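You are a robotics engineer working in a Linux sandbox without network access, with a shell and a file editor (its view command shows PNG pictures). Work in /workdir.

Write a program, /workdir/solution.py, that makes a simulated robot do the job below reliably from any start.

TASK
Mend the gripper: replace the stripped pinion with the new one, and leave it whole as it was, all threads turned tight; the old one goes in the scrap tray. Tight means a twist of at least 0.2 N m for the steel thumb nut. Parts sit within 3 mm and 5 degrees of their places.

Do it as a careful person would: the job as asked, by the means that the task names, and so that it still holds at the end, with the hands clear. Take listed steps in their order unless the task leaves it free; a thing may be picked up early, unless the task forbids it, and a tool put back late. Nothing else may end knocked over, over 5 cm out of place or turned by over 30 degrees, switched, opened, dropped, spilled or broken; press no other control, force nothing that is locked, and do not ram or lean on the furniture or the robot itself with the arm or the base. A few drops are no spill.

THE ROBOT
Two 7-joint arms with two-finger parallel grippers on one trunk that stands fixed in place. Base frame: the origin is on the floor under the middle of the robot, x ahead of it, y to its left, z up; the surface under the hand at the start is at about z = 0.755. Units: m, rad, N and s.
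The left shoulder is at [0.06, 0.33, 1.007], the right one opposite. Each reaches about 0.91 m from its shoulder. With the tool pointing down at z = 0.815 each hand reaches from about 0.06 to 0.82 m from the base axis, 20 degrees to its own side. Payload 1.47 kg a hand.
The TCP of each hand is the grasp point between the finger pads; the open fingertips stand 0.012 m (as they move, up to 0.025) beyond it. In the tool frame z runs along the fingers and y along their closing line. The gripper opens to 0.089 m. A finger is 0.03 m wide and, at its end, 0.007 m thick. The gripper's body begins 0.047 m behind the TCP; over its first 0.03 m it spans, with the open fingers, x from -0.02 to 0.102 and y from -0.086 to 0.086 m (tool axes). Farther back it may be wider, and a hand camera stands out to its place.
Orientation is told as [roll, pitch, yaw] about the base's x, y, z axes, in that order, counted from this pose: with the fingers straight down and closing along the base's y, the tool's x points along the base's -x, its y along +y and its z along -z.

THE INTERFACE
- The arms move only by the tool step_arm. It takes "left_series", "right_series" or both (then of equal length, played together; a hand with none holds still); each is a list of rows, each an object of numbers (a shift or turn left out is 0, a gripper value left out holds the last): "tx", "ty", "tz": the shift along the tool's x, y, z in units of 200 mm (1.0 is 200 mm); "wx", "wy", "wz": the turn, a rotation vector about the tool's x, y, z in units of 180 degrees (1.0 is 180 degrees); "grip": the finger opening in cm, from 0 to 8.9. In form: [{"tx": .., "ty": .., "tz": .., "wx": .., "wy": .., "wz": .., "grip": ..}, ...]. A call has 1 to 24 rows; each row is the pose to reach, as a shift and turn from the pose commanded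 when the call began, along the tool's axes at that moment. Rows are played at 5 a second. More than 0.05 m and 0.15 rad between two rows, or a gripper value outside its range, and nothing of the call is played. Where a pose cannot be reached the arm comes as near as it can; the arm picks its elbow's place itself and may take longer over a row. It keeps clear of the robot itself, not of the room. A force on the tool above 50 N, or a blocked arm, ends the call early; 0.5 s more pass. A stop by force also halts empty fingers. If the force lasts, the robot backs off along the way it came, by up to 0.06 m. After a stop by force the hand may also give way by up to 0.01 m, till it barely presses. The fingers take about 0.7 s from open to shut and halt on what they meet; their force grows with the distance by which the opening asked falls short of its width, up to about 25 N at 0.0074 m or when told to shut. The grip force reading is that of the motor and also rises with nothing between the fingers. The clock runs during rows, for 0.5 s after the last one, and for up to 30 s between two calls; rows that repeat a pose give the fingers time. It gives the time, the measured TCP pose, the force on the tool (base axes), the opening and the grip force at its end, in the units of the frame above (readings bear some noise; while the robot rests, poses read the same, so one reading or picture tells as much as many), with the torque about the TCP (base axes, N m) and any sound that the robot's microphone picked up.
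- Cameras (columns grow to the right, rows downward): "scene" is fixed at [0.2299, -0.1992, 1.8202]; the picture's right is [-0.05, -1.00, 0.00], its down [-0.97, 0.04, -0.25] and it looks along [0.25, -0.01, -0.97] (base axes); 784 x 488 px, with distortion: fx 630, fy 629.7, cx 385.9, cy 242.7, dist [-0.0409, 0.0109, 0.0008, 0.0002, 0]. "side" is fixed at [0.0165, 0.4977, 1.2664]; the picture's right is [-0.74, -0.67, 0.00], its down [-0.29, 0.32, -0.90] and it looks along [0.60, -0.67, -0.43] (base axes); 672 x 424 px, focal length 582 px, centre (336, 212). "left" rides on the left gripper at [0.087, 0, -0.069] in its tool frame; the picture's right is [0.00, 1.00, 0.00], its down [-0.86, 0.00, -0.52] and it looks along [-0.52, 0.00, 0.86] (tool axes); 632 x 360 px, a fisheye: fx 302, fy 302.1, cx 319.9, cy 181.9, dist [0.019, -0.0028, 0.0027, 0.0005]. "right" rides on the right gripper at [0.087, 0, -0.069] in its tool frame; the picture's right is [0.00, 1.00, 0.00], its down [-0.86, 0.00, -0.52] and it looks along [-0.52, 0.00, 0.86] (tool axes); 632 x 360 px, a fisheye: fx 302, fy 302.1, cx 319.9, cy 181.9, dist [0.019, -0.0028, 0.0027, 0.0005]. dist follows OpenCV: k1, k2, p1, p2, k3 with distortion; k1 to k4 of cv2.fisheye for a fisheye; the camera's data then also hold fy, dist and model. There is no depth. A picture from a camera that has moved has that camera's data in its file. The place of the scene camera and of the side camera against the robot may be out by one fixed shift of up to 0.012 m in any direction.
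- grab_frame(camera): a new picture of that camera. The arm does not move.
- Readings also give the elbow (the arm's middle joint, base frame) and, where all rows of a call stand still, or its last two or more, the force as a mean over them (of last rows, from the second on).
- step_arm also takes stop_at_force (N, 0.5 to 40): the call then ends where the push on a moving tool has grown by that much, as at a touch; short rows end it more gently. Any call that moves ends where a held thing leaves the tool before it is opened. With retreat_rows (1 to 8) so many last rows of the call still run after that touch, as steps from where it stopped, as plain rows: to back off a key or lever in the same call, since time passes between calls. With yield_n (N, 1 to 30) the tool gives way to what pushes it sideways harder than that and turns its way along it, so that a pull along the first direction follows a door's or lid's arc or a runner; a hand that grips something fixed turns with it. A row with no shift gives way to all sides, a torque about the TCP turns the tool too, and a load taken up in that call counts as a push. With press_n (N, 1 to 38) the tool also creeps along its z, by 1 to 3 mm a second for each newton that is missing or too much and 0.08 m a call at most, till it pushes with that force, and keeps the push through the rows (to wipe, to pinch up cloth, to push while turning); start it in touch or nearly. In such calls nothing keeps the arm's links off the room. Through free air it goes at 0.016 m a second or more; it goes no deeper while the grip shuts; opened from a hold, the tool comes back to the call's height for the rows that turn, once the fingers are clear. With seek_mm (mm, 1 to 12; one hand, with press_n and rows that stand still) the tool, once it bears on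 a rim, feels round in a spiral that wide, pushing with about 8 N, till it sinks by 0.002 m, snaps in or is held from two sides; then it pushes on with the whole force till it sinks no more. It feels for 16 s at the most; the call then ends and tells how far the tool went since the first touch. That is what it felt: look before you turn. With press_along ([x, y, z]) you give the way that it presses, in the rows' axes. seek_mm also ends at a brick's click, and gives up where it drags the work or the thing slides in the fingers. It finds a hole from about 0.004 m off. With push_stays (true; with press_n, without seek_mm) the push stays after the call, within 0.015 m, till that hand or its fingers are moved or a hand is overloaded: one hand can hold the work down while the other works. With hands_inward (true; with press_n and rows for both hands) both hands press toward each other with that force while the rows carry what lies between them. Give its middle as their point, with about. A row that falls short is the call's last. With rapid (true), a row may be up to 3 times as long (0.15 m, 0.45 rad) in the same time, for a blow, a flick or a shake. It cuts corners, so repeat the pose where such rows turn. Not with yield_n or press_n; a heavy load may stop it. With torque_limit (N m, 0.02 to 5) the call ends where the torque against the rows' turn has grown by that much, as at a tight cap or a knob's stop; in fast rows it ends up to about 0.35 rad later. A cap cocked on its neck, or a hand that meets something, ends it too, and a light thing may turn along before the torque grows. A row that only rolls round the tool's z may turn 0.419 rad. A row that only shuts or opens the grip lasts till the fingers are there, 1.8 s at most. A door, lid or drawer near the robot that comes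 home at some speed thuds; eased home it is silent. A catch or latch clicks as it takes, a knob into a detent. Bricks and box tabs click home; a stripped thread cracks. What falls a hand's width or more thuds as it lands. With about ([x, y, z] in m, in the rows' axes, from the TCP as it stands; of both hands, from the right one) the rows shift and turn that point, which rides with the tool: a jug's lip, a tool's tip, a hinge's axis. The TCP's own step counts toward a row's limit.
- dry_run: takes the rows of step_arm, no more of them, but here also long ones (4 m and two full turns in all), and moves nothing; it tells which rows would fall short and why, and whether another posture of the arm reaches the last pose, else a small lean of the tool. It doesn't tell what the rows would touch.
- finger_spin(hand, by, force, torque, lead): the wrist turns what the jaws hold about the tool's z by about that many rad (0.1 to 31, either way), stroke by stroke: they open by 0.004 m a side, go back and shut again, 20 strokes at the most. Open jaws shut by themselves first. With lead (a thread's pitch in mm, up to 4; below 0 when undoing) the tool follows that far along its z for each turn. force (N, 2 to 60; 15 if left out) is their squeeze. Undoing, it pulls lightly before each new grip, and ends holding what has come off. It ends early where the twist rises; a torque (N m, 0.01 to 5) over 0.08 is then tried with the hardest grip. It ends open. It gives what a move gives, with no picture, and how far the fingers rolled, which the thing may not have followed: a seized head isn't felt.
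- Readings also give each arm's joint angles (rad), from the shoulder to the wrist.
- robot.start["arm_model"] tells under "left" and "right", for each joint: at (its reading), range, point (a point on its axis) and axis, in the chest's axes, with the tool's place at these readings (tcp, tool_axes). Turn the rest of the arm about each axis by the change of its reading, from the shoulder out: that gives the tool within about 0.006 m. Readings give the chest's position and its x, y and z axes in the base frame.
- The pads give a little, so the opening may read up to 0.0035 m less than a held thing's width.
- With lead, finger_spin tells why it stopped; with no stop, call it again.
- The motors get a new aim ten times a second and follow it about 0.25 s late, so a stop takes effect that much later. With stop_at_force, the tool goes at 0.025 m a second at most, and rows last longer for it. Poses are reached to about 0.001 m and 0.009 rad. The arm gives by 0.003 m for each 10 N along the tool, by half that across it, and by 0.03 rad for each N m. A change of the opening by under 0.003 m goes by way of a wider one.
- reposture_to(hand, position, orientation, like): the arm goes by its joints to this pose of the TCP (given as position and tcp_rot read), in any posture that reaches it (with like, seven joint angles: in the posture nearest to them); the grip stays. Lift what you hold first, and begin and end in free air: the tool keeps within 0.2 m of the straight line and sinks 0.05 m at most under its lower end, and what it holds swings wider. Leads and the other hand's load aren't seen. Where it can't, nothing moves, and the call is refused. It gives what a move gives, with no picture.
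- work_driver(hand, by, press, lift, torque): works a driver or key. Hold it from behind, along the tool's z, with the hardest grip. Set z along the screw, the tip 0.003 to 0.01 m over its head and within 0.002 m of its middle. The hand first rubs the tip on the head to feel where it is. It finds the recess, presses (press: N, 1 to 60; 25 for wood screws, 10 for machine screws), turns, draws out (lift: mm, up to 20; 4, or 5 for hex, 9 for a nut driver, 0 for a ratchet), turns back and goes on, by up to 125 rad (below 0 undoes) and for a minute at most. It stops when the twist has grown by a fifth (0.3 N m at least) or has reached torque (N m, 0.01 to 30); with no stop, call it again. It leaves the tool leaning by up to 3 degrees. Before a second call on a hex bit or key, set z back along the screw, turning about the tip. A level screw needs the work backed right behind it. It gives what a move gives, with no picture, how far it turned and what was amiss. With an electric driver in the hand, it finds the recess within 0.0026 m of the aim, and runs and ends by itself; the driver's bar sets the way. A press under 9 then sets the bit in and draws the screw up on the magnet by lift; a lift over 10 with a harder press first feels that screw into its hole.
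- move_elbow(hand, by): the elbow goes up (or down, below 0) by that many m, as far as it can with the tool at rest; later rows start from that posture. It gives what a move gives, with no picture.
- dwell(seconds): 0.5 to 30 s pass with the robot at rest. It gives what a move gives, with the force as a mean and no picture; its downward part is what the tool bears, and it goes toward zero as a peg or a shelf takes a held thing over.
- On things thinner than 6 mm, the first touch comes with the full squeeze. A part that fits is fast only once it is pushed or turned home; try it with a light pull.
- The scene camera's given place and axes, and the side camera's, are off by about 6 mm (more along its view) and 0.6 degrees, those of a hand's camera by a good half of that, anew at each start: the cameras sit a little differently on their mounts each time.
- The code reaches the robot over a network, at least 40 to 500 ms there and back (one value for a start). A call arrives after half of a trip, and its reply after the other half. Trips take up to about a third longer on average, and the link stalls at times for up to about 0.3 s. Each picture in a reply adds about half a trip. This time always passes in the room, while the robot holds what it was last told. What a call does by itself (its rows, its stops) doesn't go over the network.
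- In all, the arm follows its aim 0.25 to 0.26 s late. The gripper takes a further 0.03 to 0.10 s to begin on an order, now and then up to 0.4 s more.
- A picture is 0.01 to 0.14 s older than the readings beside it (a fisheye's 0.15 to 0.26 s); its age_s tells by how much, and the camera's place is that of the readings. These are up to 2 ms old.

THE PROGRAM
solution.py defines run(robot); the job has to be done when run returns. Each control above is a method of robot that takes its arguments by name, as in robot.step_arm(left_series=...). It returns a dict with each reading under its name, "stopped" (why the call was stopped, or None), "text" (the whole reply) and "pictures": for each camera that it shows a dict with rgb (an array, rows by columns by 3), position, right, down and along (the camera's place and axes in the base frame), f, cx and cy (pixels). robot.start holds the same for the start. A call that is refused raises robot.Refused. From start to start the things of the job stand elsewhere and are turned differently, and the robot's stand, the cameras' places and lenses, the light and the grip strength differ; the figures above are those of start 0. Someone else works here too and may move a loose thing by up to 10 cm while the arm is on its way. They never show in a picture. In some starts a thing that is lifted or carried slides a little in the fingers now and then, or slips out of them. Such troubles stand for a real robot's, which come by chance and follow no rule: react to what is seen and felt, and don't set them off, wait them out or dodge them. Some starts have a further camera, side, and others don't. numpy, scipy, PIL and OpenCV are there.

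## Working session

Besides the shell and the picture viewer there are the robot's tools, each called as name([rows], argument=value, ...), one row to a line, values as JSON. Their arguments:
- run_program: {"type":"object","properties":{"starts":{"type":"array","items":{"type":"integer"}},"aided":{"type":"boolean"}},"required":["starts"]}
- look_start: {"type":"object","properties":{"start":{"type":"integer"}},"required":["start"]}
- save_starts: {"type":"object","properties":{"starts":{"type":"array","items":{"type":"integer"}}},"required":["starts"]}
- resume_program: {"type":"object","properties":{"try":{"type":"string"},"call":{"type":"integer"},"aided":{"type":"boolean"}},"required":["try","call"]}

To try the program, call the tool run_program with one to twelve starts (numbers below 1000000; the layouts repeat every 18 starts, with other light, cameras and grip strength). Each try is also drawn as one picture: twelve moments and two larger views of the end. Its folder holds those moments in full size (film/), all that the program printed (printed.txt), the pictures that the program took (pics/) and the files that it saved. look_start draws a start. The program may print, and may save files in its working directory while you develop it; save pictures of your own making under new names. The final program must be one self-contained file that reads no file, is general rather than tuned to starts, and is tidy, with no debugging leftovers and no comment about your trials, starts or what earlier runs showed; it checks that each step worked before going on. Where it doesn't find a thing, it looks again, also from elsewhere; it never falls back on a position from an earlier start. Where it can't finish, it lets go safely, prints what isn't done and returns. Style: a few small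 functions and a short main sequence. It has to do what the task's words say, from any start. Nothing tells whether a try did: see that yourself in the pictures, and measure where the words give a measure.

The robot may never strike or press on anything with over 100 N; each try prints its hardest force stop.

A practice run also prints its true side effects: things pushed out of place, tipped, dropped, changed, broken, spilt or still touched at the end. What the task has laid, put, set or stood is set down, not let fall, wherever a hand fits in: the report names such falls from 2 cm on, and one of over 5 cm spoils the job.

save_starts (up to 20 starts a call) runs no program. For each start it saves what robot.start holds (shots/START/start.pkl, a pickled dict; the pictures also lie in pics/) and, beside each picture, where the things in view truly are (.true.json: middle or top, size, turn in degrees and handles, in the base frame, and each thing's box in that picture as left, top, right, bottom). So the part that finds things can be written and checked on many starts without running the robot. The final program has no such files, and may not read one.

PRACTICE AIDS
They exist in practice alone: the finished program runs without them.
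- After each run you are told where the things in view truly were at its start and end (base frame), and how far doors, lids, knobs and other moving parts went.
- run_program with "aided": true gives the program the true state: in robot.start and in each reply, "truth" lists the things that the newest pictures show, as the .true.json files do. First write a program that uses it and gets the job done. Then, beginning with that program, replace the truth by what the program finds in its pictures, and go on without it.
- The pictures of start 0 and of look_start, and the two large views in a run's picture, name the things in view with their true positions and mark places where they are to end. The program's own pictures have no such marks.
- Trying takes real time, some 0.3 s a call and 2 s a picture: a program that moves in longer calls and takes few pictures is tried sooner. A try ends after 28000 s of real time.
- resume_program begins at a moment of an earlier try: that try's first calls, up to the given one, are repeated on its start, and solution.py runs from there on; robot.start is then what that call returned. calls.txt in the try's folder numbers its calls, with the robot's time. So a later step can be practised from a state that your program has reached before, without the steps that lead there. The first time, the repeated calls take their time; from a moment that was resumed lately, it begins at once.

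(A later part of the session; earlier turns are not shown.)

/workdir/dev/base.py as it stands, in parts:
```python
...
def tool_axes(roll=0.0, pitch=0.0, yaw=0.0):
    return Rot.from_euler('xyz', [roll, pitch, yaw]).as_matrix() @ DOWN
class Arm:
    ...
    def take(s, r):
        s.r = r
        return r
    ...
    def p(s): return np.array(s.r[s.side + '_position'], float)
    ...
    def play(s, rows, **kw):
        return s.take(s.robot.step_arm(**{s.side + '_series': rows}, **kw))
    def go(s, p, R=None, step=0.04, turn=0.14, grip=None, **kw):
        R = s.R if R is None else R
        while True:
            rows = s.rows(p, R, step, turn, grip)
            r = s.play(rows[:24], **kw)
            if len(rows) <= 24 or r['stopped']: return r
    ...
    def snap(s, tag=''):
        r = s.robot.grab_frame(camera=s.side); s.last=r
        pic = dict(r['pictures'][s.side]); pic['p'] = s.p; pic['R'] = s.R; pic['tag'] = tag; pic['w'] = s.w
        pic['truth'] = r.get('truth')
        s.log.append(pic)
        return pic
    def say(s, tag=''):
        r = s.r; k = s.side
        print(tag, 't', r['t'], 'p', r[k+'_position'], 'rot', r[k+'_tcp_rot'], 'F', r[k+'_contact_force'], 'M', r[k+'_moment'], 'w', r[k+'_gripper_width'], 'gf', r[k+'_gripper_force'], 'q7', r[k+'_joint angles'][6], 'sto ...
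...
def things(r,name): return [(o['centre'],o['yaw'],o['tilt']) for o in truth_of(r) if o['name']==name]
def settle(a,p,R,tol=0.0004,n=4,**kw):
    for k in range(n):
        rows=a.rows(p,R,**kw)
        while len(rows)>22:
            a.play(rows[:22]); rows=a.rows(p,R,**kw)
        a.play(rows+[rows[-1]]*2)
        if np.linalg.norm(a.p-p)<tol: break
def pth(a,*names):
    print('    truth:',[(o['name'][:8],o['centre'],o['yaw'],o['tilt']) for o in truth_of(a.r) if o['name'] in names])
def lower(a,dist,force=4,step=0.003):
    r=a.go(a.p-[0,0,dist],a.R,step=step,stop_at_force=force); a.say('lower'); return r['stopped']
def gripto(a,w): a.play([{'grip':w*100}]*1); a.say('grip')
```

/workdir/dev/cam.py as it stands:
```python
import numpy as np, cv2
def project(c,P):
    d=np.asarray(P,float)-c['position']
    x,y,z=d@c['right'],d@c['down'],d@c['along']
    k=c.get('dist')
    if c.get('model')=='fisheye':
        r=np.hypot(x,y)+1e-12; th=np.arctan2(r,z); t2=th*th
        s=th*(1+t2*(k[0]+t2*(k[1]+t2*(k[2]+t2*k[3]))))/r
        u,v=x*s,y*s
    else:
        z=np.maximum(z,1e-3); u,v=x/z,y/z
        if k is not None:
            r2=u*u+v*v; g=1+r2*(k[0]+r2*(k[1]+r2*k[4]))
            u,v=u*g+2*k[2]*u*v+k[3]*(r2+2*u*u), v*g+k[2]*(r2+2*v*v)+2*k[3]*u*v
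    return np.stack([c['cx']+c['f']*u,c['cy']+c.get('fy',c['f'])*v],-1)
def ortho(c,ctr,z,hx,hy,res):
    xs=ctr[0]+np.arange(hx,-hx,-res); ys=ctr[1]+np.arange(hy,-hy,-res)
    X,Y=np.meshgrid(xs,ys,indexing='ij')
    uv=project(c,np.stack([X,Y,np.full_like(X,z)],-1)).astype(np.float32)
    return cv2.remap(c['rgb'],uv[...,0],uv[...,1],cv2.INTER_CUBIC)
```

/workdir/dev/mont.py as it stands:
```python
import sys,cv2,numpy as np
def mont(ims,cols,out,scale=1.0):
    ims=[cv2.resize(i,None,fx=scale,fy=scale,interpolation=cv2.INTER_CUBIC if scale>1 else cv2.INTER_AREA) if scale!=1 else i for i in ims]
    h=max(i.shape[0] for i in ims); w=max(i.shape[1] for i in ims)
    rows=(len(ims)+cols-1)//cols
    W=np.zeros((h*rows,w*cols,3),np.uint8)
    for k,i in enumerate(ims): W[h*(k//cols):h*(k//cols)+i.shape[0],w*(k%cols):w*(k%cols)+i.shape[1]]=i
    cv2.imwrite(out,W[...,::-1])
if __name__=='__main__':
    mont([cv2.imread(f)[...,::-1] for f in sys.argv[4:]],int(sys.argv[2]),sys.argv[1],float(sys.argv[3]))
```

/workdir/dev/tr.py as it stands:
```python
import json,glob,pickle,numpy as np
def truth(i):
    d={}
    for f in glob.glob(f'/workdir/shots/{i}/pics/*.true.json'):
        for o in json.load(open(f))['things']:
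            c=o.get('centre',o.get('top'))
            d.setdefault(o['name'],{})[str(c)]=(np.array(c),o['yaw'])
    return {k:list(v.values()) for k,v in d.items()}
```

View /workdir/view/a.png

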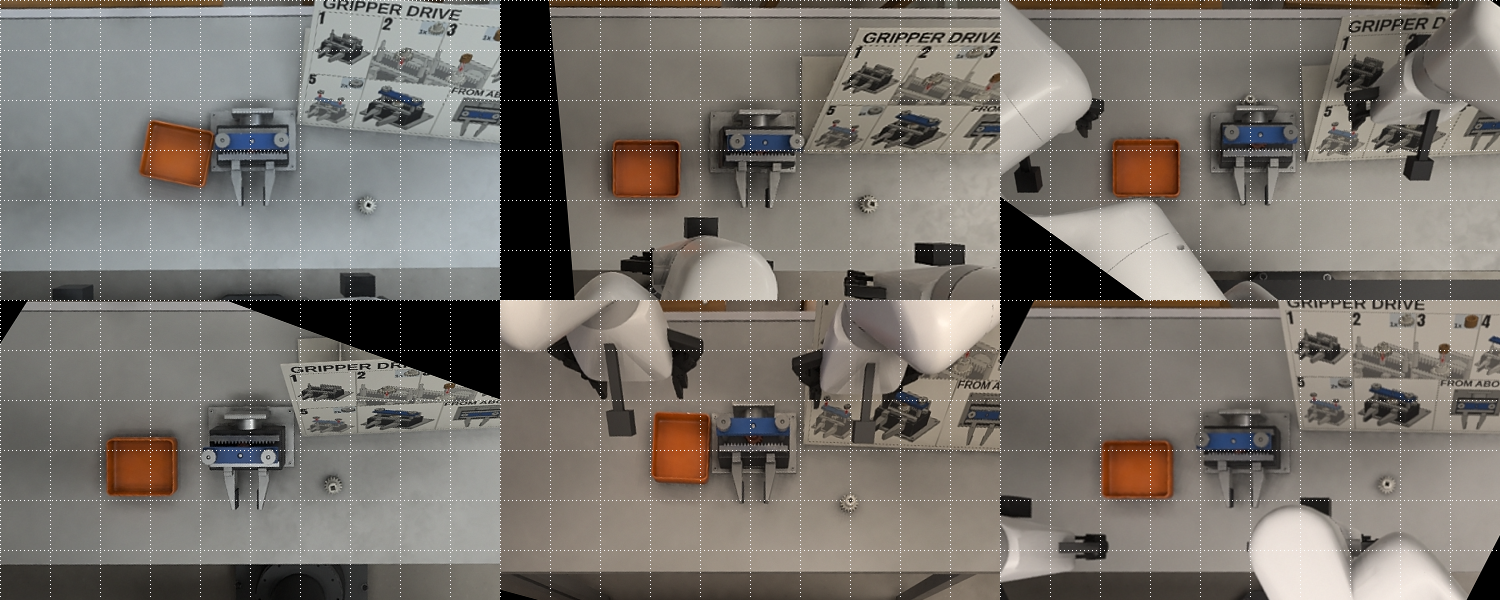

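resume_program(try="007_start4", call=44, aided=true)

```text
start 4: the program ran to its end; ended at 282 s after 103 calls; force stops 0; side effects: none; picture: runs/008_start4/film.png
truly, at the start (base frame, m): pinion middle [0.464, -0.298, 0.767], turned 81.0 degrees; bronze sleeve middle [0.57, -0.07, 0.845], turned -90.0 degrees; bearing bridge middle [0.57, -0.07, 0.857], turned -90.0 degrees; steel thumb nut middle [0.57, -0.018, 0.869], turned -90.0 degrees; steel thumb nut middle [0.57, -0.122, 0.869], turned -90.0 degrees; stripped pinion middle [0.57, -0.07, 0.827], turned -90.0 degrees; scrap top [0.53, 0.14, 0.759], turned -90.0 degrees; scrap tray middle [0.53, 0.14, 0.769], turned -90.0 degrees
truly, at the end (base frame, m): pinion middle [0.464, -0.298, 0.767], turned 81.0 degrees; bronze sleeve middle [0.42, -0.171, 0.761], turned -90.0 degrees; bearing bridge middle [0.406, 0.003, 0.759], turned -82.0 degrees; steel thumb nut middle [0.442, 0.024, 0.762], turned 81.0 degrees; steel thumb nut middle [0.442, 0.071, 0.762], turned 73.0 degrees; stripped pinion middle [0.57, -0.07, 0.827], turned -90.0 degrees; scrap top [0.53, 0.14, 0.759], turned -90.0 degrees; scrap tray middle [0.53, 0.14, 0.769], turned -90.0 degrees; gripper leaflet middle [0.66, -0.377, 0.888], turned -90.0 degrees; teaspoon middle [0.945, 0.04, 0.747], turned 8.0 degrees; milk jug middle [0.935, 0.17, 0.79], turned 100.0 degrees
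5694 -0.1218  0.8956] [-3.4 -4.2  0.9] [([0.441, 0.022, 0.762], 73.0, 0), ([0.57, -0.122, 0.874], 73.0, 0)]
   pull 0.0 [-4.1 -4.1 -0.5] True
11 37.2 [ 0.5696 -0.1218  0.896 ] [-2.7 -4.5  0.9] [([0.441, 0.022, 0.762], 73.0, 0), ([0.57, -0.122, 0.875], -107.0, 0)]
   pull 0.0 [-3.5 -3.9  0.3] True
12 40.3 [ 0.5693 -0.1218  0.8965] [-6.6 -2.4  1.9] [([0.441, 0.022, 0.762], 73.0, 0), ([0.57, -0.122, 0.875], 74.0, 0)]
   pull 4.1 [-2.7 -2.1 -1.9] False
lift t 211.3 p [0.5708, -0.1212, 0.9379] rot [0.0, 0.004, 0.002] F [1.2, 0.6, -0.9] M [-0.01, -0.02, -0.01] w 0.0253 gf 14.1 q7 -2.119 stop None
lower t 216.5 p [0.4411, 0.071, 0.7835] rot [0.0, -0.002, 0.001] F [1.1, -0.5, -0.2] M [0.0, 0.01, -0.02] w 0.0253 gf 14.0 q7 -1.618 stop stopped in row 4 (right hand): the force on the tool changed by as much as was asked; the commanded pose now lies on the row's line, as far along as the tool got
grip t 217.5 p [0.4409, 0.07, 0.7835] rot [0.0, -0.002, 0.001] F [-0.3, -0.3, -0.5] M [0.01, -0.01, 0.01] w 0.0395 gf 0.1 q7 -1.618 stop None
grip t 234.5 p [0.5705, -0.0691, 0.8761] rot [0.003, 0.002, -1.571] F [-0.1, 1.3, -0.2] M [-0.04, 0.02, -0.02] w 0.0277 gf 28.2 q7 -0.398 stop None
lift t 237.6 p [0.5698, -0.0689, 0.916] rot [0.003, 0.002, -1.571] F [0.3, 0.2, -0.8] M [0.01, 0.0, 0.01] w 0.0277 gf 28.5 q7 -0.408 stop None
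    truth: [('bronze s', [0.57, -0.07, 0.845], -90.0, 0), ('bearing ', [0.57, -0.07, 0.897], -90.0, 1)]
lower t 242.4 p [0.4317, 0.0064, 0.8942] rot [0.0, 0.002, -1.566] F [0.2, -0.8, 0.3] M [0.01, 0.0, 0.02] w 0.0277 gf 27.5 q7 -0.042 stop None
grip t 243.5 p [0.4315, 0.0064, 0.8946] rot [0.0, 0.002, -1.566] F [1.3, -0.7, -0.4] M [-0.02, 0.01, -0.03] w 0.0438 gf 0.0 q7 -0.042 stop None
grip t 257.2 p [0.5701, -0.0698, 0.8661] rot [-0.002, 0.0, -0.005] F [0.1, 0.2, -0.6] M [-0.01, 0.03, 0.0] w 0.0165 gf 28.2 q7 -1.955 stop None
lift t 260.3 p [0.5702, -0.0691, 0.9068] rot [0.0, -0.002, -0.005] F [0.4, -0.4, -0.4] M [-0.04, 0.03, -0.02] w 0.0165 gf 28.0 q7 -1.963 stop None
    truth: [('bronze s', [0.57, -0.069, 0.886], -90.0, 0)]
lower t 266.4 p [0.42, -0.1708, 0.7821] rot [0.0, 0.0, 0.002] F [-0.2, 0.5, 0.2] M [0.03, 0.0, 0.02] w 0.0165 gf 28.4 q7 -1.801 stop stopped in row 6 (right hand): the force on the tool changed by as much as was asked; the commanded pose now lies on the row's line, as far along as the tool got
grip t 267.5 p [0.42, -0.1708, 0.7821] rot [0.0, 0.0, 0.0] F [0.0, 0.2, 0.6] M [-0.03, 0.02, -0.02] w 0.03 gf 0.0 q7 -1.801 stop None
```

```bash
cd /workdir; d=$(ls -d runs/* | tail -1); echo $d; head -30 $d/printed.txt | cut -c1-180; tail -3 $d/calls.txt;  python3 -c "
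import sys; sys.path.insert(0,'dev')
from mont import *
import pickle
L=pickle.load(open('$d/log.pkl','rb'))
print([l['tag'] for l in L])
mont([l['rgb'][60:,170:470] for l in L],4,'view/a.png',1.6)
"
```

```text
runs/008_start4
lower t 113.1 p [0.4402, 0.0219, 0.7827] rot [-0.004, -0.001, 0.003] F [-0.7, -0.5, 0.5] M [-0.02, 0.01, -0.03] w 0.0253 gf 14.9 q7 -1.693 stop stopped in row 6 (right hand): the f
grip t 114.2 p [0.4402, 0.0219, 0.7827] rot [-0.004, -0.001, 0.003] F [-0.7, -0.2, 0.4] M [-0.03, 0.01, 0.0] w 0.0398 gf 0.1 q7 -1.693 stop None
0 3.1 [ 0.57   -0.1219  0.8905] [-0.5 -1.   1.6] [([0.441, 0.022, 0.762], 73.0, 0), ([0.57, -0.122, 0.869], 87.0, 0)]
1 6.2 [ 0.5695 -0.1218  0.8903] [-3.2 -4.  -0.5] [([0.441, 0.022, 0.762], 73.0, 0), ([0.57, -0.122, 0.87], -98.0, 0)]
2 9.3 [ 0.5697 -0.1218  0.8911] [-3.4 -4.5  2.1] [([0.441, 0.022, 0.762], 73.0, 0), ([0.57, -0.122, 0.87], 76.0, 0)]
3 12.4 [ 0.5694 -0.122   0.8922] [-4.8 -3.3  2.3] [([0.441, 0.022, 0.762], 73.0, 0), ([0.57, -0.122, 0.871], -106.0, 0)]
4 15.5 [ 0.5697 -0.1217  0.8927] [-3.5 -3.   1.6] [([0.441, 0.022, 0.762], 73.0, 0), ([0.57, -0.122, 0.871], 73.0, 0)]
5 18.6 [ 0.5696 -0.1219  0.8926] [-1.7 -3.8 -1.3] [([0.441, 0.022, 0.762], 73.0, 0), ([0.57, -0.122, 0.872], -107.0, 0)]
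6 21.7 [ 0.5695 -0.122   0.8939] [-5.7 -5.6  3.4] [([0.441, 0.022, 0.762], 73.0, 0), ([0.57, -0.122, 0.872], 74.0, 0)]
7 24.8 [ 0.5692 -0.1217  0.8942] [-4.2 -4.7  3.3] [([0.441, 0.022, 0.762], 73.0, 0), ([0.57, -0.122, 0.873], -107.0, 0)]
8 27.9 [ 0.5698 -0.1218  0.8941] [-3.4 -3.2  1.7] [([0.441, 0.022, 0.762], 73.0, 0), ([0.57, -0.122, 0.873], 73.0, 0)]
9 31.0 [ 0.5695 -0.1219  0.8954] [-4.4 -6.1  2.1] [([0.441, 0.022, 0.762], 73.0, 0), ([0.57, -0.122, 0.874], -107.0, 0)]
   pull 0.0 [-3.6 -4.3  0. ] True
10 34.1 [ 0.5694 -0.1218  0.8956] [-3.4 -4.2  0.9] [([0.441, 0.022, 0.762], 73.0, 0), ([0.57, -0.122, 0.874], 73.0, 0)]
   pull 0.0 [-4.1 -4.1 -0.5] True
11 37.2 [ 0.5696 -0.1218  0.896 ] [-2.7 -4.5  0.9] [([0.441, 0.022, 0.762], 73.0, 0), ([0.57, -0.122, 0.875], -107.0, 0)]
   pull 0.0 [-3.5 -3.9  0.3] True
12 40.3 [ 0.5693 -0.1218  0.8965] [-6.6 -2.4  1.9] [([0.441, 0.022, 0.762], 73.0, 0), ([0.57, -0.122, 0.875], 74.0, 0)]
   pull 4.1 [-2.7 -2.1 -1.9] False
lift t 211.3 p [0.5708, -0.1212, 0.9379] rot [0.0, 0.004, 0.002] F [1.2, 0.6, -0.9] M [-0.01, -0.02, -0.01] w 0.0253 gf 14.1 q7 -2.119 stop None
lower t 216.5 p [0.4411, 0.071, 0.7835] rot [0.0, -0.002, 0.001] F [1.1, -0.5, -0.2] M [0.0, 0.01, -0.02] w 0.0253 gf 14.0 q7 -1.618 stop stopped in row 4 (right hand): the force o
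grip t 217.5 p [0.4409, 0.07, 0.7835] rot [0.0, -0.002, 0.001] F [-0.3, -0.3, -0.5] M [0.01, -0.01, 0.01] w 0.0395 gf 0.1 q7 -1.618 stop None
grip t 234.5 p [0.5705, -0.0691, 0.8761] rot [0.003, 0.002, -1.571] F [-0.1, 1.3, -0.2] M [-0.04, 0.02, -0.02] w 0.0277 gf 28.2 q7 -0.398 stop None
lift t 237.6 p [0.5698, -0.0689, 0.916] rot [0.003, 0.002, -1.571] F [0.3, 0.2, -0.8] M [0.01, 0.0, 0.01] w 0.0277 gf 28.5 q7 -0.408 stop None
    truth: [('bronze s', [0.57, -0.07, 0.845], -90.0, 0), ('bearing ', [0.57, -0.07, 0.897], -90.0, 1)]
lower t 242.4 p [0.4317, 0.0064, 0.8942] rot [0.0, 0.002, -1.566] F [0.2, -0.8, 0.3] M [0.01, 0.0, 0.02] w 0.0277 gf 27.5 q7 -0.042 stop None
grip t 243.5 p [0.4315, 0.0064, 0.8946] rot [0.0, 0.002, -1.566] F [1.3, -0.7, -0.4] M [-0.02, 0.01, -0.03] w 0.0438 gf 0.0 q7 -0.042 stop None
grip t 257.2 p [0.5701, -0.0698, 0.8661] rot [-0.002, 0.0, -0.005] F [0.1, 0.2, -0.6] M [-0.01, 0.03, 0.0] w 0.0165 gf 28.2 q7 -1.955 stop None
lift t 260.3 p [0.5702, -0.0691, 0.9068] rot [0.0, -0.002, -0.005] F [0.4, -0.4, -0.4] M [-0.04, 0.03, -0.02] w 0.0165 gf 28.0 q7 -1.963 stop None
    truth: [('bronze s', [0.57, -0.069, 0.886], -90.0, 0)]
145 279.1 s grab_frame
146 280.6 s step_arm
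147 281.9 s step_arm
['put', 'put', 'bridge above', 'bridge held', 'bridge up', 'put', 'sleeve above', 'sleeve held', 'sleeve up', 'put', 'pinion above', 'pinion above']
```

View /workdir/view/a.png

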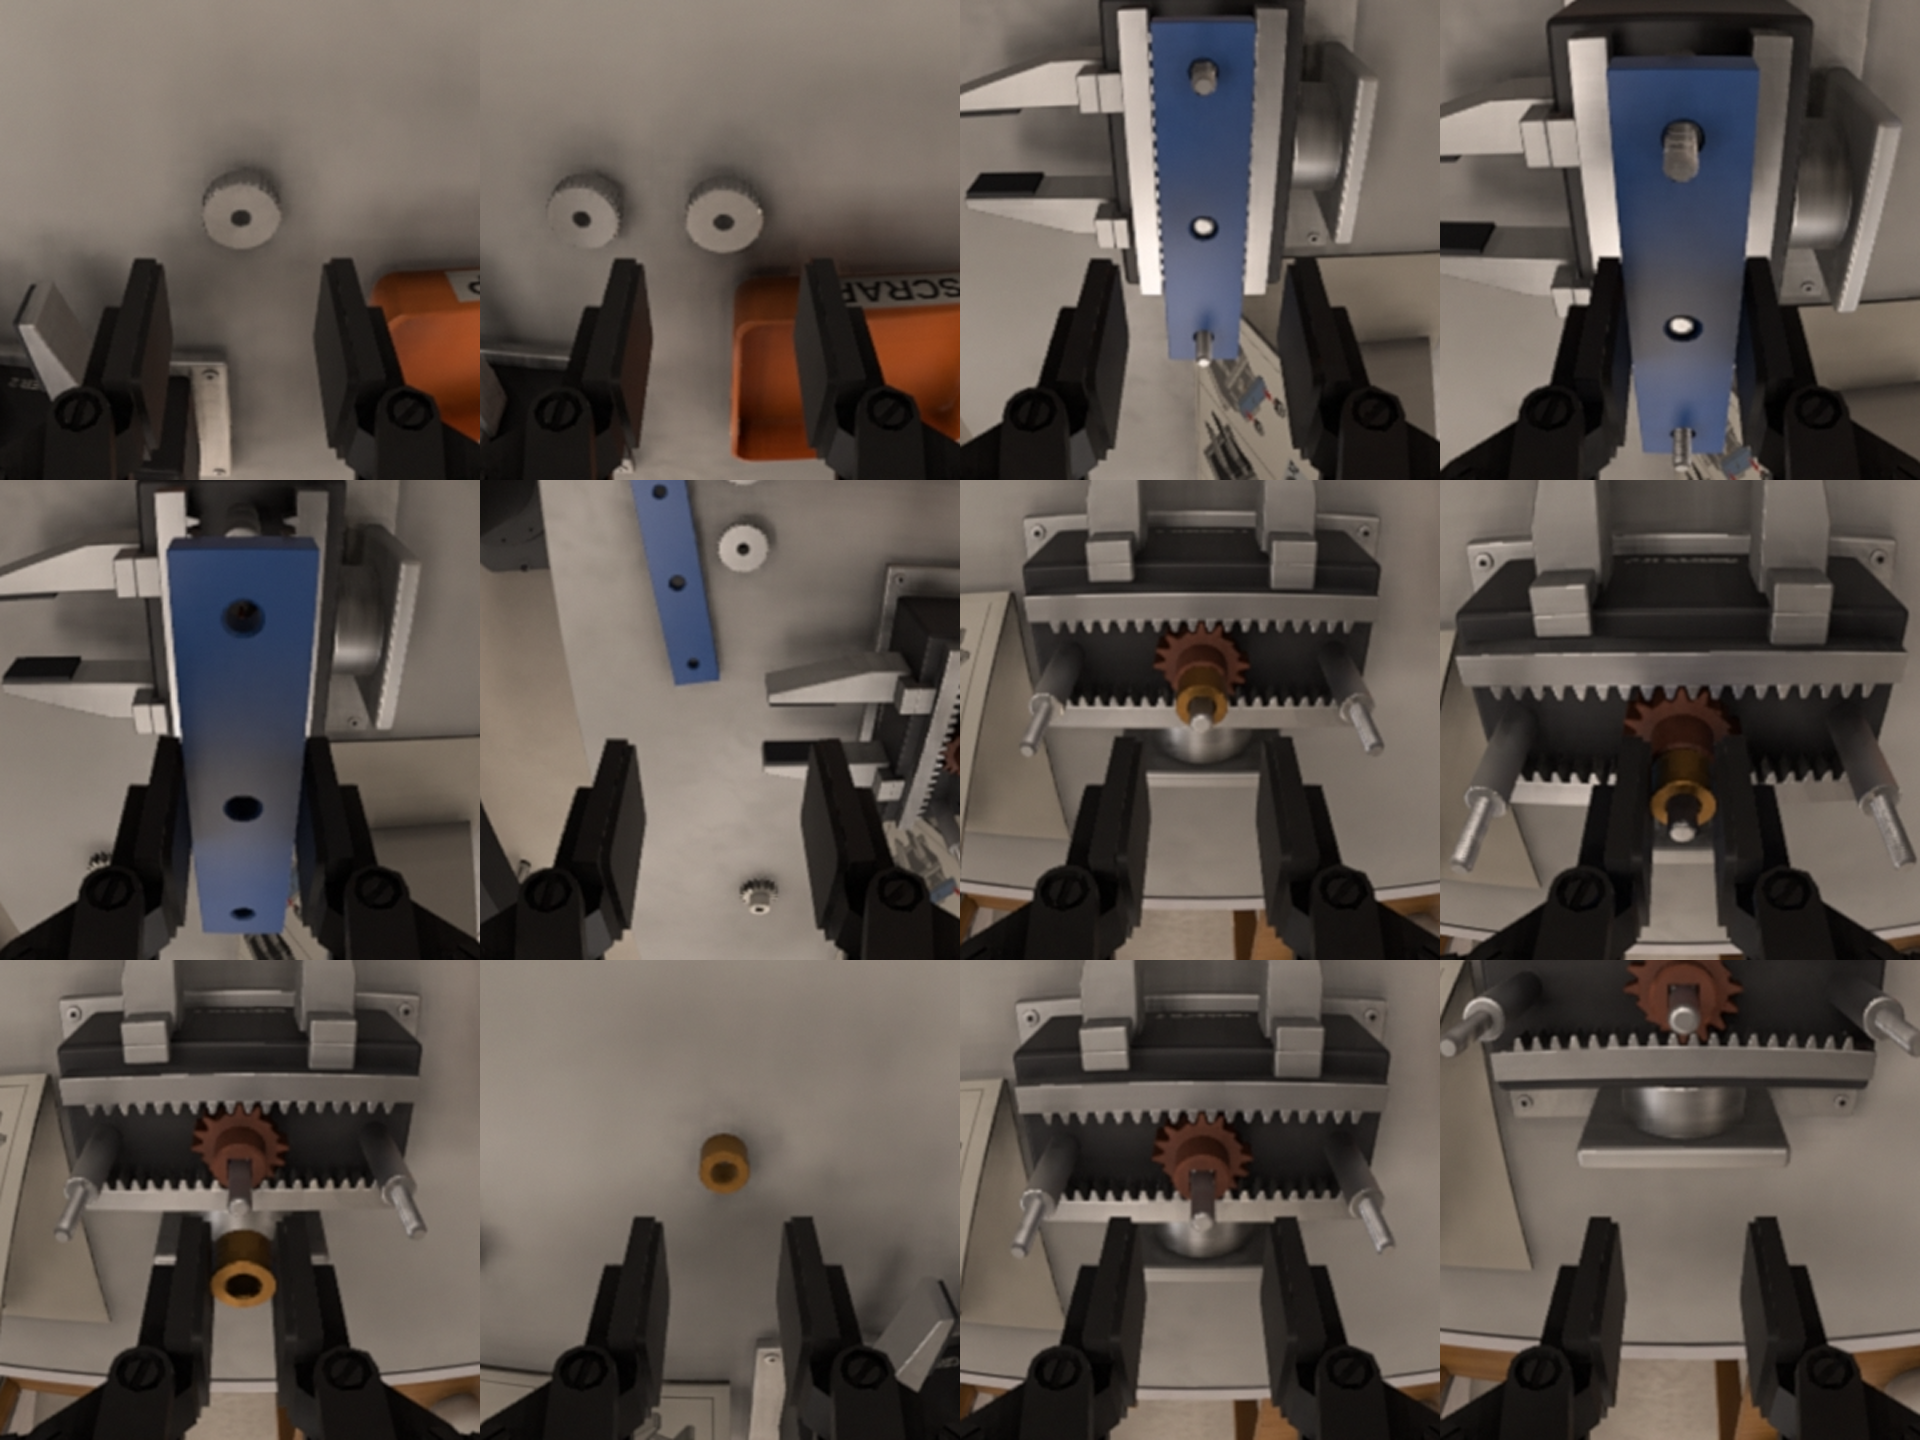

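```bash
cd /workdir
cat > dev/e6.py <<'EOF'
def run(robot):
    a = Arm(robot, 'right'); l=Arm(robot,'left')
    l.go([0.35,0.5,1.15],tool_axes()); l.say('left'); a.take(l.r)
    B=np.array([0.57,-0.07,0])
    R0=tool_axes()
    settle(a,B+[0,0,0.853],R0); gripto(a,0.0); a.snap('old held')
    a.go(a.p+[0,0,0.06],a.R,step=0.004,stop_at_force=10); a.say('lift'); a.snap('old up'); pth(a,'stripped pinion')
    a.go([0.53,0.14,0.92],R0); a.go([0.53,0.14,0.81],R0); a.say('tray'); lower(a,0.025); gripto(a,0.04); a.go([0.53,0.14,0.92],R0)
    settle(a,B+[0,0,0.90],R0,grip=0.04); a.snap('shaft')
    settle(a,B+[0.05,0,0.91],R0); a.snap('shaft')
    settle(a,B+[0,0.0,0.91],tool_axes(yaw=-np.pi/2)); a.snap('shaft')
    P=np.array([0.464,-0.298,0])
    R=tool_axes(yaw=np.radians(81-90))
    a.go(P+[0,0,0.92],R)
    settle(a,P+[-0.06,0,0.79],R,grip=0.0); lower(a,0.02); a.say('table closed')
    a.go(a.p+[0,0,0.01],R,grip=0.034); a.play([{}]*3);  lower(a,0.02); a.say('table 34')
    a.go(a.p+[0,0,0.01],R,grip=0.06); a.play([{}]*3);  lower(a,0.02); a.say('table 60')
    a.go(P+[-0.06,0,0.83],R,grip=0.034)
    settle(a,P+[0.03,0,0.825],R); a.snap('new')
    settle(a,P+[0,0,0.825],R); a.snap('new')
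    settle(a,P+[0,0,0.793],R); a.snap('new'); gripto(a,0.0); a.snap('new held')
    a.go(P+[0,0,0.92],R); a.go(B+[0,0,0.92],R0); settle(a,B+[0,0,0.905],R0); a.snap('new above');  pth(a,'pinion')
    pickle.dump(a.log, open('log.pkl','wb'))
EOF
cat dev/base.py dev/e6.py > solution.py
```

```text
(no output)
```

resume_program(try="008_start4", call=147, aided=true)

```text
start 4: the program ran to its end; ended at 370 s after 66 calls; force stops 0; side effects: gr pinion is still touched; picture: runs/009_start4/film.png
truly, at the start (base frame, m): pinion middle [0.464, -0.298, 0.767], turned 81.0 degrees; bronze sleeve middle [0.57, -0.07, 0.845], turned -90.0 degrees; bearing bridge middle [0.57, -0.07, 0.857], turned -90.0 degrees; steel thumb nut middle [0.57, -0.018, 0.869], turned -90.0 degrees; steel thumb nut middle [0.57, -0.122, 0.869], turned -90.0 degrees; stripped pinion middle [0.57, -0.07, 0.827], turned -90.0 degrees; scrap top [0.53, 0.14, 0.759], turned -90.0 degrees; scrap tray middle [0.53, 0.14, 0.769], turned -90.0 degrees
truly, at the end (base frame, m): pinion middle [0.571, -0.069, 0.879], turned 90.0 degrees; bronze sleeve middle [0.42, -0.171, 0.761], turned -90.0 degrees; bearing bridge middle [0.406, 0.003, 0.759], turned -82.0 degrees; steel thumb nut middle [0.442, 0.024, 0.762], turned 81.0 degrees; steel thumb nut middle [0.442, 0.071, 0.762], turned 73.0 degrees; stripped pinion middle [0.53, 0.139, 0.771], turned -89.0 degrees; scrap top [0.53, 0.14, 0.759], turned -90.0 degrees; scrap tray middle [0.53, 0.14, 0.769], turned -90.0 degrees; gripper leaflet middle [0.66, -0.377, 0.888], turned -90.0 degrees; teaspoon middle [0.945, 0.04, 0.747], turned 8.0 degrees; milk jug middle [0.935, 0.17, 0.79], turned 100.0 degrees
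1.855 stop None
lower t 300.4 p [0.5305, 0.1386, 0.7981] rot [0.0, 0.003, 0.005] F [0.2, -0.4, 0.2] M [0.03, 0.04, -0.04] w 0.0191 gf 27.8 q7 -1.848 stop stopped in row 7 (right hand): the force on the tool changed by as much as was asked; the commanded pose now lies on the row's line, as far along as the tool got
grip t 301.4 p [0.5304, 0.1386, 0.7981] rot [0.0, 0.003, 0.005] F [0.2, 0.9, 0.5] M [0.0, 0.0, -0.01] w 0.0402 gf 0.1 q7 -1.848 stop None
lower t 332.8 p [0.4055, -0.2986, 0.7795] rot [0.004, 0.007, -0.156] F [-0.7, -0.8, -0.2] M [-0.01, -0.02, -0.02] w 0.0002 gf 20.5 q7 -1.946 stop stopped in row 6 (right hand): the force on the tool changed by as much as was asked; the commanded pose now lies on the row's line, as far along as the tool got
table closed t 332.8 p [0.4055, -0.2986, 0.7795] rot [0.004, 0.007, -0.156] F [-0.7, -0.8, -0.2] M [-0.01, -0.02, -0.02] w 0.0002 gf 20.5 q7 -1.946 stop stopped in row 6 (right hand): the force on the tool changed by as much as was asked; the commanded pose now lies on the row's line, as far along as the tool got
lower t 336.7 p [0.4043, -0.2984, 0.7797] rot [-0.003, -0.003, -0.155] F [-0.7, -0.7, 1.1] M [0.02, 0.0, 0.06] w 0.0343 gf 0.1 q7 -1.939 stop stopped in row 6 (right hand): the force on the tool changed by as much as was asked; the commanded pose now lies on the row's line, as far along as the tool got
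table 34 t 336.7 p [0.4043, -0.2984, 0.7797] rot [-0.003, -0.003, -0.155] F [-0.7, -0.7, 1.1] M [0.02, 0.0, 0.06] w 0.0343 gf 0.1 q7 -1.939 stop stopped in row 6 (right hand): the force on the tool changed by as much as was asked; the commanded pose now lies on the row's line, as far along as the tool got
lower t 340.9 p [0.4045, -0.2981, 0.7762] rot [-0.004, -0.002, -0.155] F [0.2, -0.8, 1.4] M [0.05, 0.02, 0.01] w 0.0601 gf 0.1 q7 -1.941 stop stopped in row 7 (right hand): the force on the tool changed by as much as was asked; the commanded pose now lies on the row's line, as far along as the tool got
table 60 t 340.9 p [0.4045, -0.2981, 0.7762] rot [-0.004, -0.002, -0.155] F [0.2, -0.8, 1.4] M [0.05, 0.02, 0.01] w 0.0601 gf 0.1 q7 -1.941 stop stopped in row 7 (right hand): the force on the tool changed by as much as was asked; the commanded pose now lies on the row's line, as far along as the tool got
grip t 359.6 p [0.4639, -0.2977, 0.793] rot [-0.007, -0.004, -0.161] F [0.3, -0.3, 0.5] M [-0.02, 0.0, 0.0] w 0.0194 gf 28.5 q7 -1.977 stop None
    truth: [('pinion', [0.571, -0.069, 0.88], 90.0, 1)]
```

```bash
cd /workdir; d=$(ls -d runs/* | tail -1); echo $d; head -3 $d/printed.txt | cut -c1-180; tail -3 $d/calls.txt;  python3 -c "
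import sys; sys.path.insert(0,'dev')
from mont import *
import pickle
L=pickle.load(open('$d/log.pkl','rb'))
print([l['tag'] for l in L])
box=[(160,360),(160,360),(100,300),(0,200),(100,300),(60,260),(120,320),(160,360),(160,360),(160,360)]
mont([l['rgb'][b[0]:b[1],245:395] for l,b in zip(L,box)],5,'view/a.png',2.5)
"
```

```text
runs/009_start4
left t 284.7 p [0.35, 0.4989, 1.1502] rot [-0.004, 0.0, 0.0] F [-0.1, 0.6, 0.6] M [0.04, 0.01, 0.01] w 0.0888 gf 0.0 q7 -2.901 stop None
grip t 291.1 p [0.5703, -0.0695, 0.854] rot [0.002, -0.007, -0.002] F [0.2, -0.8, 0.4] M [0.02, -0.04, -0.02] w 0.0191 gf 28.4 q7 -1.957 stop None
lift t 295.0 p [0.5704, -0.0692, 0.9136] rot [0.002, -0.007, 0.0] F [-0.1, 0.2, 0.1] M [-0.02, -0.02, 0.0] w 0.0191 gf 28.5 q7 -1.972 stop None
211 368.8 s step_arm
212 370.0 s step_arm
213 370.2 s grab_frame
['old held', 'old up', 'shaft', 'shaft', 'shaft', 'new', 'new', 'new', 'new held', 'new above']
```

View /workdir/view/a.png

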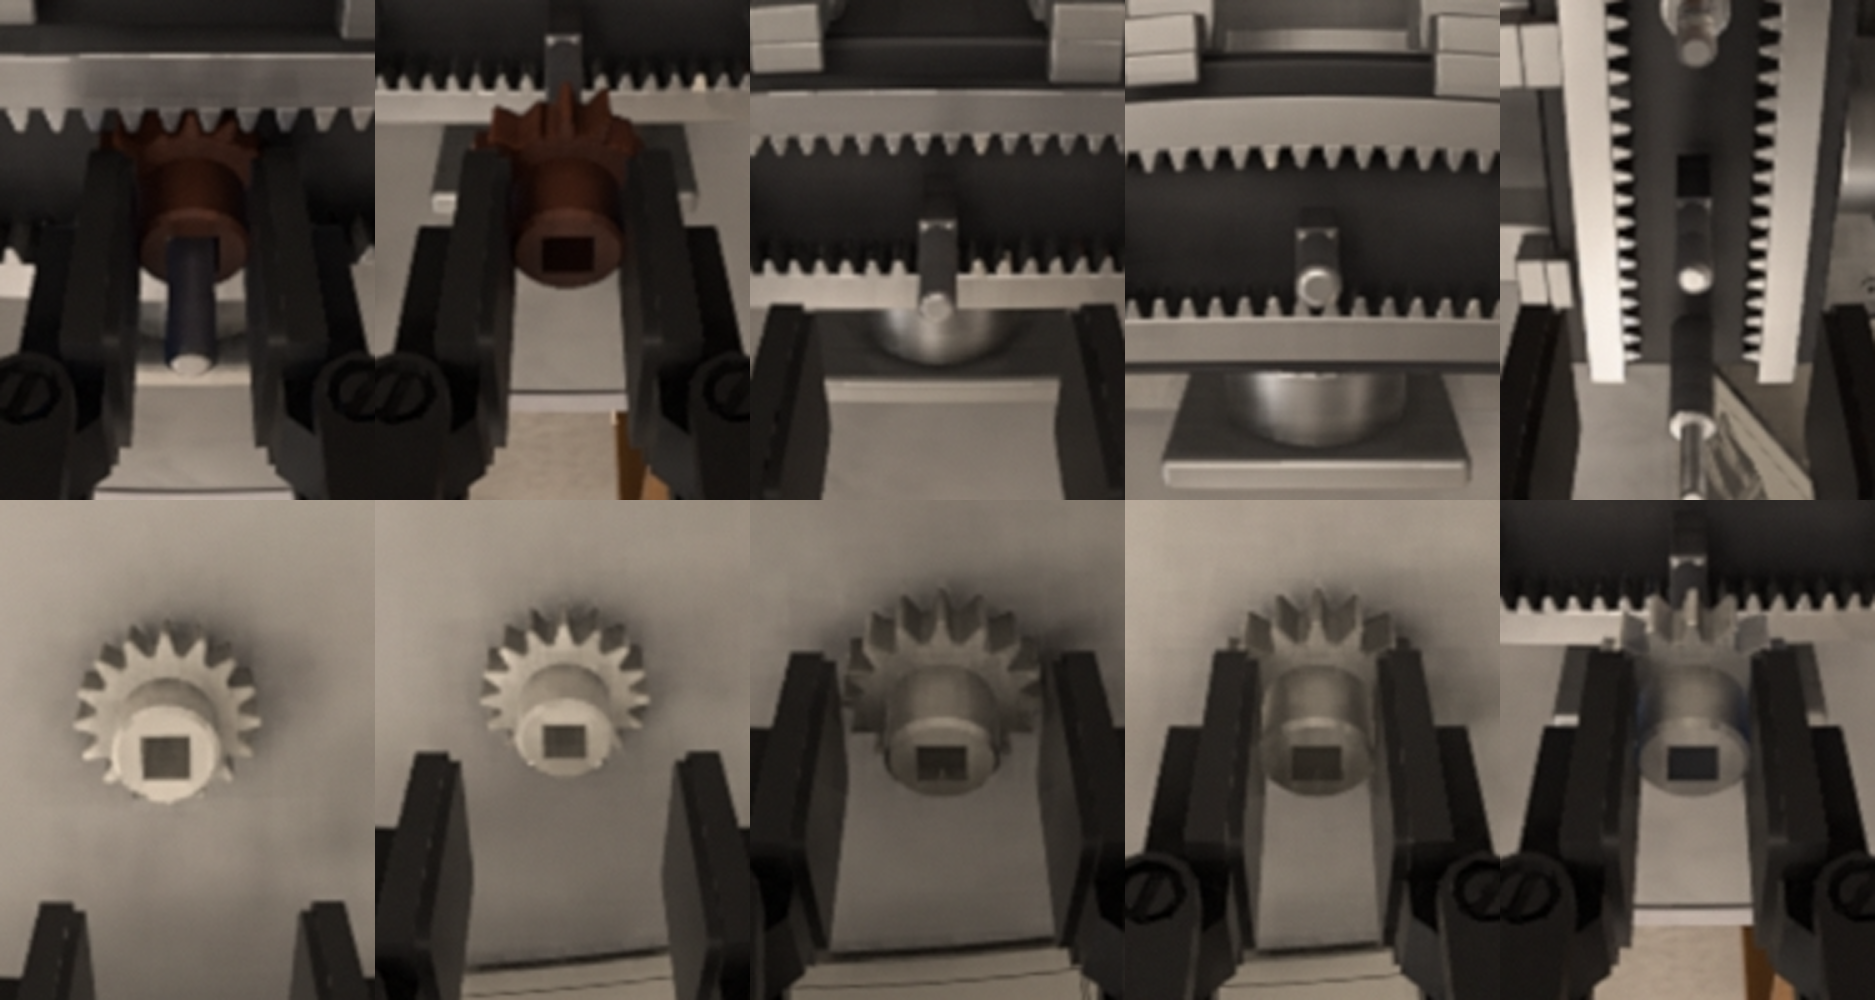

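```bash
cd /workdir; cat > dev/e7.py <<'EOF'
def probe(a,B,R0,ztop,zend,offs,name,yaw0=0):
    for dx,dy,dyaw in offs:
        R=tool_axes(yaw=yaw0+np.radians(dyaw))
        T=B+[dx/1000,dy/1000,ztop]
        settle(a,T,R,n=3)
        p0=a.p
        r=a.go(a.p-[0,0,ztop-zend],a.R,step=0.004,stop_at_force=6)
        print(name,(dx,dy,dyaw),'from',np.round((p0-B)[:2]*1000,1),'to',np.round((a.p-B)*1000,1),'F',a.f,'stop',bool(r['stopped']),things(a.r,name))
        a.go([a.p[0],a.p[1],ztop],a.R,step=0.01)
def pick(a,P,R,z,w):
    a.go([a.p[0],a.p[1],0.93],a.R); a.go([P[0],P[1],0.93],R,grip=w); a.go([P[0],P[1],z+0.03],R); settle(a,np.array([P[0],P[1],z]),R); gripto(a,0.0); a.go([P[0],P[1],0.93],R)
def run(robot):
    a = Arm(robot, 'right')
    B=np.array([0.57,-0.07,0])
    R0=tool_axes()
    probe(a,B,R0,0.904,0.850,[(0,0,0),(0,0.8,0),(0,1.6,0),(-1.6,0,0),(0,0,3),(0,0,6),(0,0,10)],'pinion')
    settle(a,B+[0,0,0.904],R0); a.go(B+[0,0,0.85],R0,step=0.004,stop_at_force=8); a.say('pinion in'); gripto(a,0.03); a.go(B+[0,0,0.905],R0); a.snap('pin in'); pth(a,'pinion')
    pick(a,[0.42,-0.171],R0,0.782,0.03)
    a.go(B+[0,0,0.93],R0); a.snap('sleeve'); pth(a,'bronze sleeve')
    probe(a,B,R0,0.894,0.862,[(0,0,0),(0,1,0),(0,1.8,0),(-1.8,0,0)],'bronze sleeve')
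    settle(a,B+[0,0,0.894],R0); a.go(B+[0,0,0.862],R0,step=0.004,stop_at_force=6); a.say('sleeve in'); gripto(a,0.03); a.go(B+[0,0,0.905],R0); pth(a,'bronze sleeve')
    pickle.dump(a.log, open('log.pkl','wb'))
    pick(a,[0.406,0.003],tool_axes(yaw=np.radians(-82)),0.7815,0.04)
    R=tool_axes(yaw=-np.pi/2)
    a.go(B+[0,0,0.93],R); a.snap('bridge'); pth(a,'bearing bridge')
    probe(a,B,R,0.908,0.876,[(0,0,0),(0,1,0),(0,1.8,0),(-1,0,0),(-1.8,0,0),(0,0,1),(0,0,2)],'bearing bridge',-np.pi/2)
    settle(a,B+[0,0,0.908],R); a.go(B+[0,0,0.876],R,step=0.004,stop_at_force=6); a.say('bridge in'); gripto(a,0.04); a.go(B+[0,0,0.92],R); pth(a,'bearing bridge')
    pick(a,[0.442,0.071],R0,0.783,0.036)
    N=B+[0,0.052,0]
    a.go(N+[0,0,0.93],R0); a.snap('nut'); pth(a,'steel thumb nut')
    probe(a,N,R0,0.908,0.890,[(0,0,0),(0,0.8,0),(0,1.6,0),(-1.6,0,0),(0,-2.4,0)],'steel thumb nut')
    settle(a,N+[0,0,0.908],R0); a.go(N+[0,0,0.89],R0,step=0.004,stop_at_force=6); a.say('nut on')
    n=8; ang=3.1; tot=0
    for k in range(18):
        rows=[{'grip':0.0}]
        for i in range(1,n+1):
            rows.append({'wz':ang*i/n/np.pi,'tz':(ang*i/n/2/np.pi*0.001)/0.2})
        r=a.play(rows,torque_limit=0.15); tot+=ang
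        print(k,round(tot,1),a.p,a.r['right_tcp_rot'],a.f,a.r['right_moment'],things(a.r,'steel thumb nut'),r['stopped'])
        if r['stopped']: break
        rows=[{'grip':3.4}]
        for i in range(1,n+1):
            rows.append({'wz':-ang*i/n/np.pi})
        a.play(rows)
    print(r['text'])
    pickle.dump(a.log, open('log.pkl','wb'))
EOF
cat dev/base.py dev/e7.py > solution.py
```

```text
(no output)
```

resume_program(try="009_start4", call=212, aided=true)

```text
start 4: the program ran to its end; ended at 672 s after 193 calls; force stops 0; side effects: gr nut1 is still touched; picture: runs/010_start4/film.png
truly, at the start (base frame, m): pinion middle [0.464, -0.298, 0.767], turned 81.0 degrees; bronze sleeve middle [0.57, -0.07, 0.845], turned -90.0 degrees; bearing bridge middle [0.57, -0.07, 0.857], turned -90.0 degrees; steel thumb nut middle [0.57, -0.018, 0.869], turned -90.0 degrees; steel thumb nut middle [0.57, -0.122, 0.869], turned -90.0 degrees; stripped pinion middle [0.57, -0.07, 0.827], turned -90.0 degrees; scrap top [0.53, 0.14, 0.759], turned -90.0 degrees; scrap tray middle [0.53, 0.14, 0.769], turned -90.0 degrees
truly, at the end (base frame, m): pinion middle [0.57, -0.07, 0.827], turned 90.0 degrees; bronze sleeve middle [0.57, -0.07, 0.845], turned -90.0 degrees; bearing bridge middle [0.57, -0.07, 0.857], turned -90.0 degrees; steel thumb nut middle [0.45, 0.026, 0.762], turned 81.0 degrees; steel thumb nut middle [0.57, -0.018, 0.869], turned 63.0 degrees; stripped pinion middle [0.53, 0.139, 0.771], turned -89.0 degrees; scrap top [0.53, 0.14, 0.759], turned -90.0 degrees; scrap tray middle [0.53, 0.14, 0.769], turned -90.0 degrees; gripper leaflet middle [0.66, -0.377, 0.888], turned -90.0 degrees; milk jug middle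 [0.935, 0.17, 0.79], turned 100.0 degrees; teaspoon middle [0.945, 0.04, 0.747], turned 8.0 degrees
[ 0.5703 -0.0181  0.8927] [-0.002, -0.002, -3.098] [ 0.2 -0.3  0.7] [0.04, 0.0, 0.02] [([0.45, 0.026, 0.762], 81.0, 0), ([0.57, -0.018, 0.872], -98.0, 0)] None
5 18.6 [ 0.5698 -0.0181  0.8925] [-0.002, -0.004, -3.103] [-2.8 -1.9 -0.3] [0.02, 0.1, 0.02] [([0.45, 0.026, 0.762], 81.0, 0), ([0.57, -0.018, 0.872], 83.0, 0)] None
6 21.7 [ 0.5699 -0.0181  0.8918] [-0.001, -0.003, -3.098] [-0.4 -0.8  0.4] [0.04, -0.01, -0.05] [([0.45, 0.026, 0.762], 81.0, 0), ([0.57, -0.018, 0.871], -95.0, 0)] None
7 24.8 [ 0.5697 -0.0179  0.8907] [0.0, -0.003, -3.1] [-2.4 -1.5  0.7] [-0.01, 0.12, 0.0] [([0.45, 0.026, 0.762], 81.0, 0), ([0.57, -0.018, 0.871], 87.0, 0)] None
8 27.9 [ 0.57   -0.018   0.8905] [-0.003, 0.0, -3.098] [-0.1  0.7  0.2] [-0.14, -0.05, 0.0] [([0.45, 0.026, 0.762], 81.0, 0), ([0.57, -0.018, 0.871], -91.0, 0)] None
9 31.0 [ 0.5703 -0.018   0.8904] [-0.002, 0.002, -3.1] [ 0.  -0.6  0.5] [0.08, 0.0, 0.0] [([0.45, 0.026, 0.762], 81.0, 0), ([0.57, -0.018, 0.87], 92.0, 0)] None
10 34.1 [ 0.5701 -0.0181  0.89  ] [-0.003, 0.0, -3.1] [0.  0.4 0.5] [0.02, -0.01, -0.04] [([0.45, 0.026, 0.762], 81.0, 0), ([0.57, -0.018, 0.87], -86.0, 0)] None
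11 37.2 [ 0.5691 -0.018   0.8888] [-0.002, -0.005, -3.101] [-1.4 -1.5  0.8] [0.04, 0.02, -0.02] [([0.45, 0.026, 0.762], 81.0, 0), ([0.57, -0.018, 0.869], 97.0, 0)] None
12 40.3 [ 0.5703 -0.0179  0.8878] [-0.004, 0.003, -0.723] [-1.1  0.2 -0.3] [-0.08, 0.0, -0.13] [([0.45, 0.026, 0.762], 81.0, 0), ([0.57, -0.018, 0.869], 63.0, 0)] stopped in row 5 (right hand): the torque grew by the amount asked; the commanded pose is now the measured one
t: 671.5
left_position: [0.3501, 0.4982, 1.1503]
left_tcp_rot: [0.0, 0.0, 0.0]
left_contact_force: [-0.1, 0.8, -0.2]
left_moment: [-0.03, 0.01, 0.0]
left_gripper_width: 0.0888
left_gripper_force: 0.1
left_joint angles: [1.054, -0.965, -0.77, 1.866, -0.674, 1.981, -2.901]
left_elbow: [-0.0171, 0.5395, 1.2061]
right_position: [0.5703, -0.0179, 0.8878]
right_tcp_rot: [-0.004, 0.003, -0.723]
right_contact_force: [-1.1, 0.2, -0.3]
right_moment: [-0.08, 0.0, -0.13]
right_gripper_width: 0.0252
right_gripper_force: 27.2
right_joint angles: [-0.337, 1.15, 1.478, 1.508, -1.14, 1.515, -1.281]
right_elbow: [0.3317, -0.3686, 1.1218]
right joints allow a turn about the tool's z of: [4.712, -1.745]
chest position: [-0.0001, -0.0001, 1.007]
chest axes: [[1.0, 0.0, 0.0], [0.0, 1.0, 0.0], [0.0, 0.0, 1.0]]
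stopped in row 5 (right hand): the torque grew by the amount asked; the commanded pose is now the measured one
```

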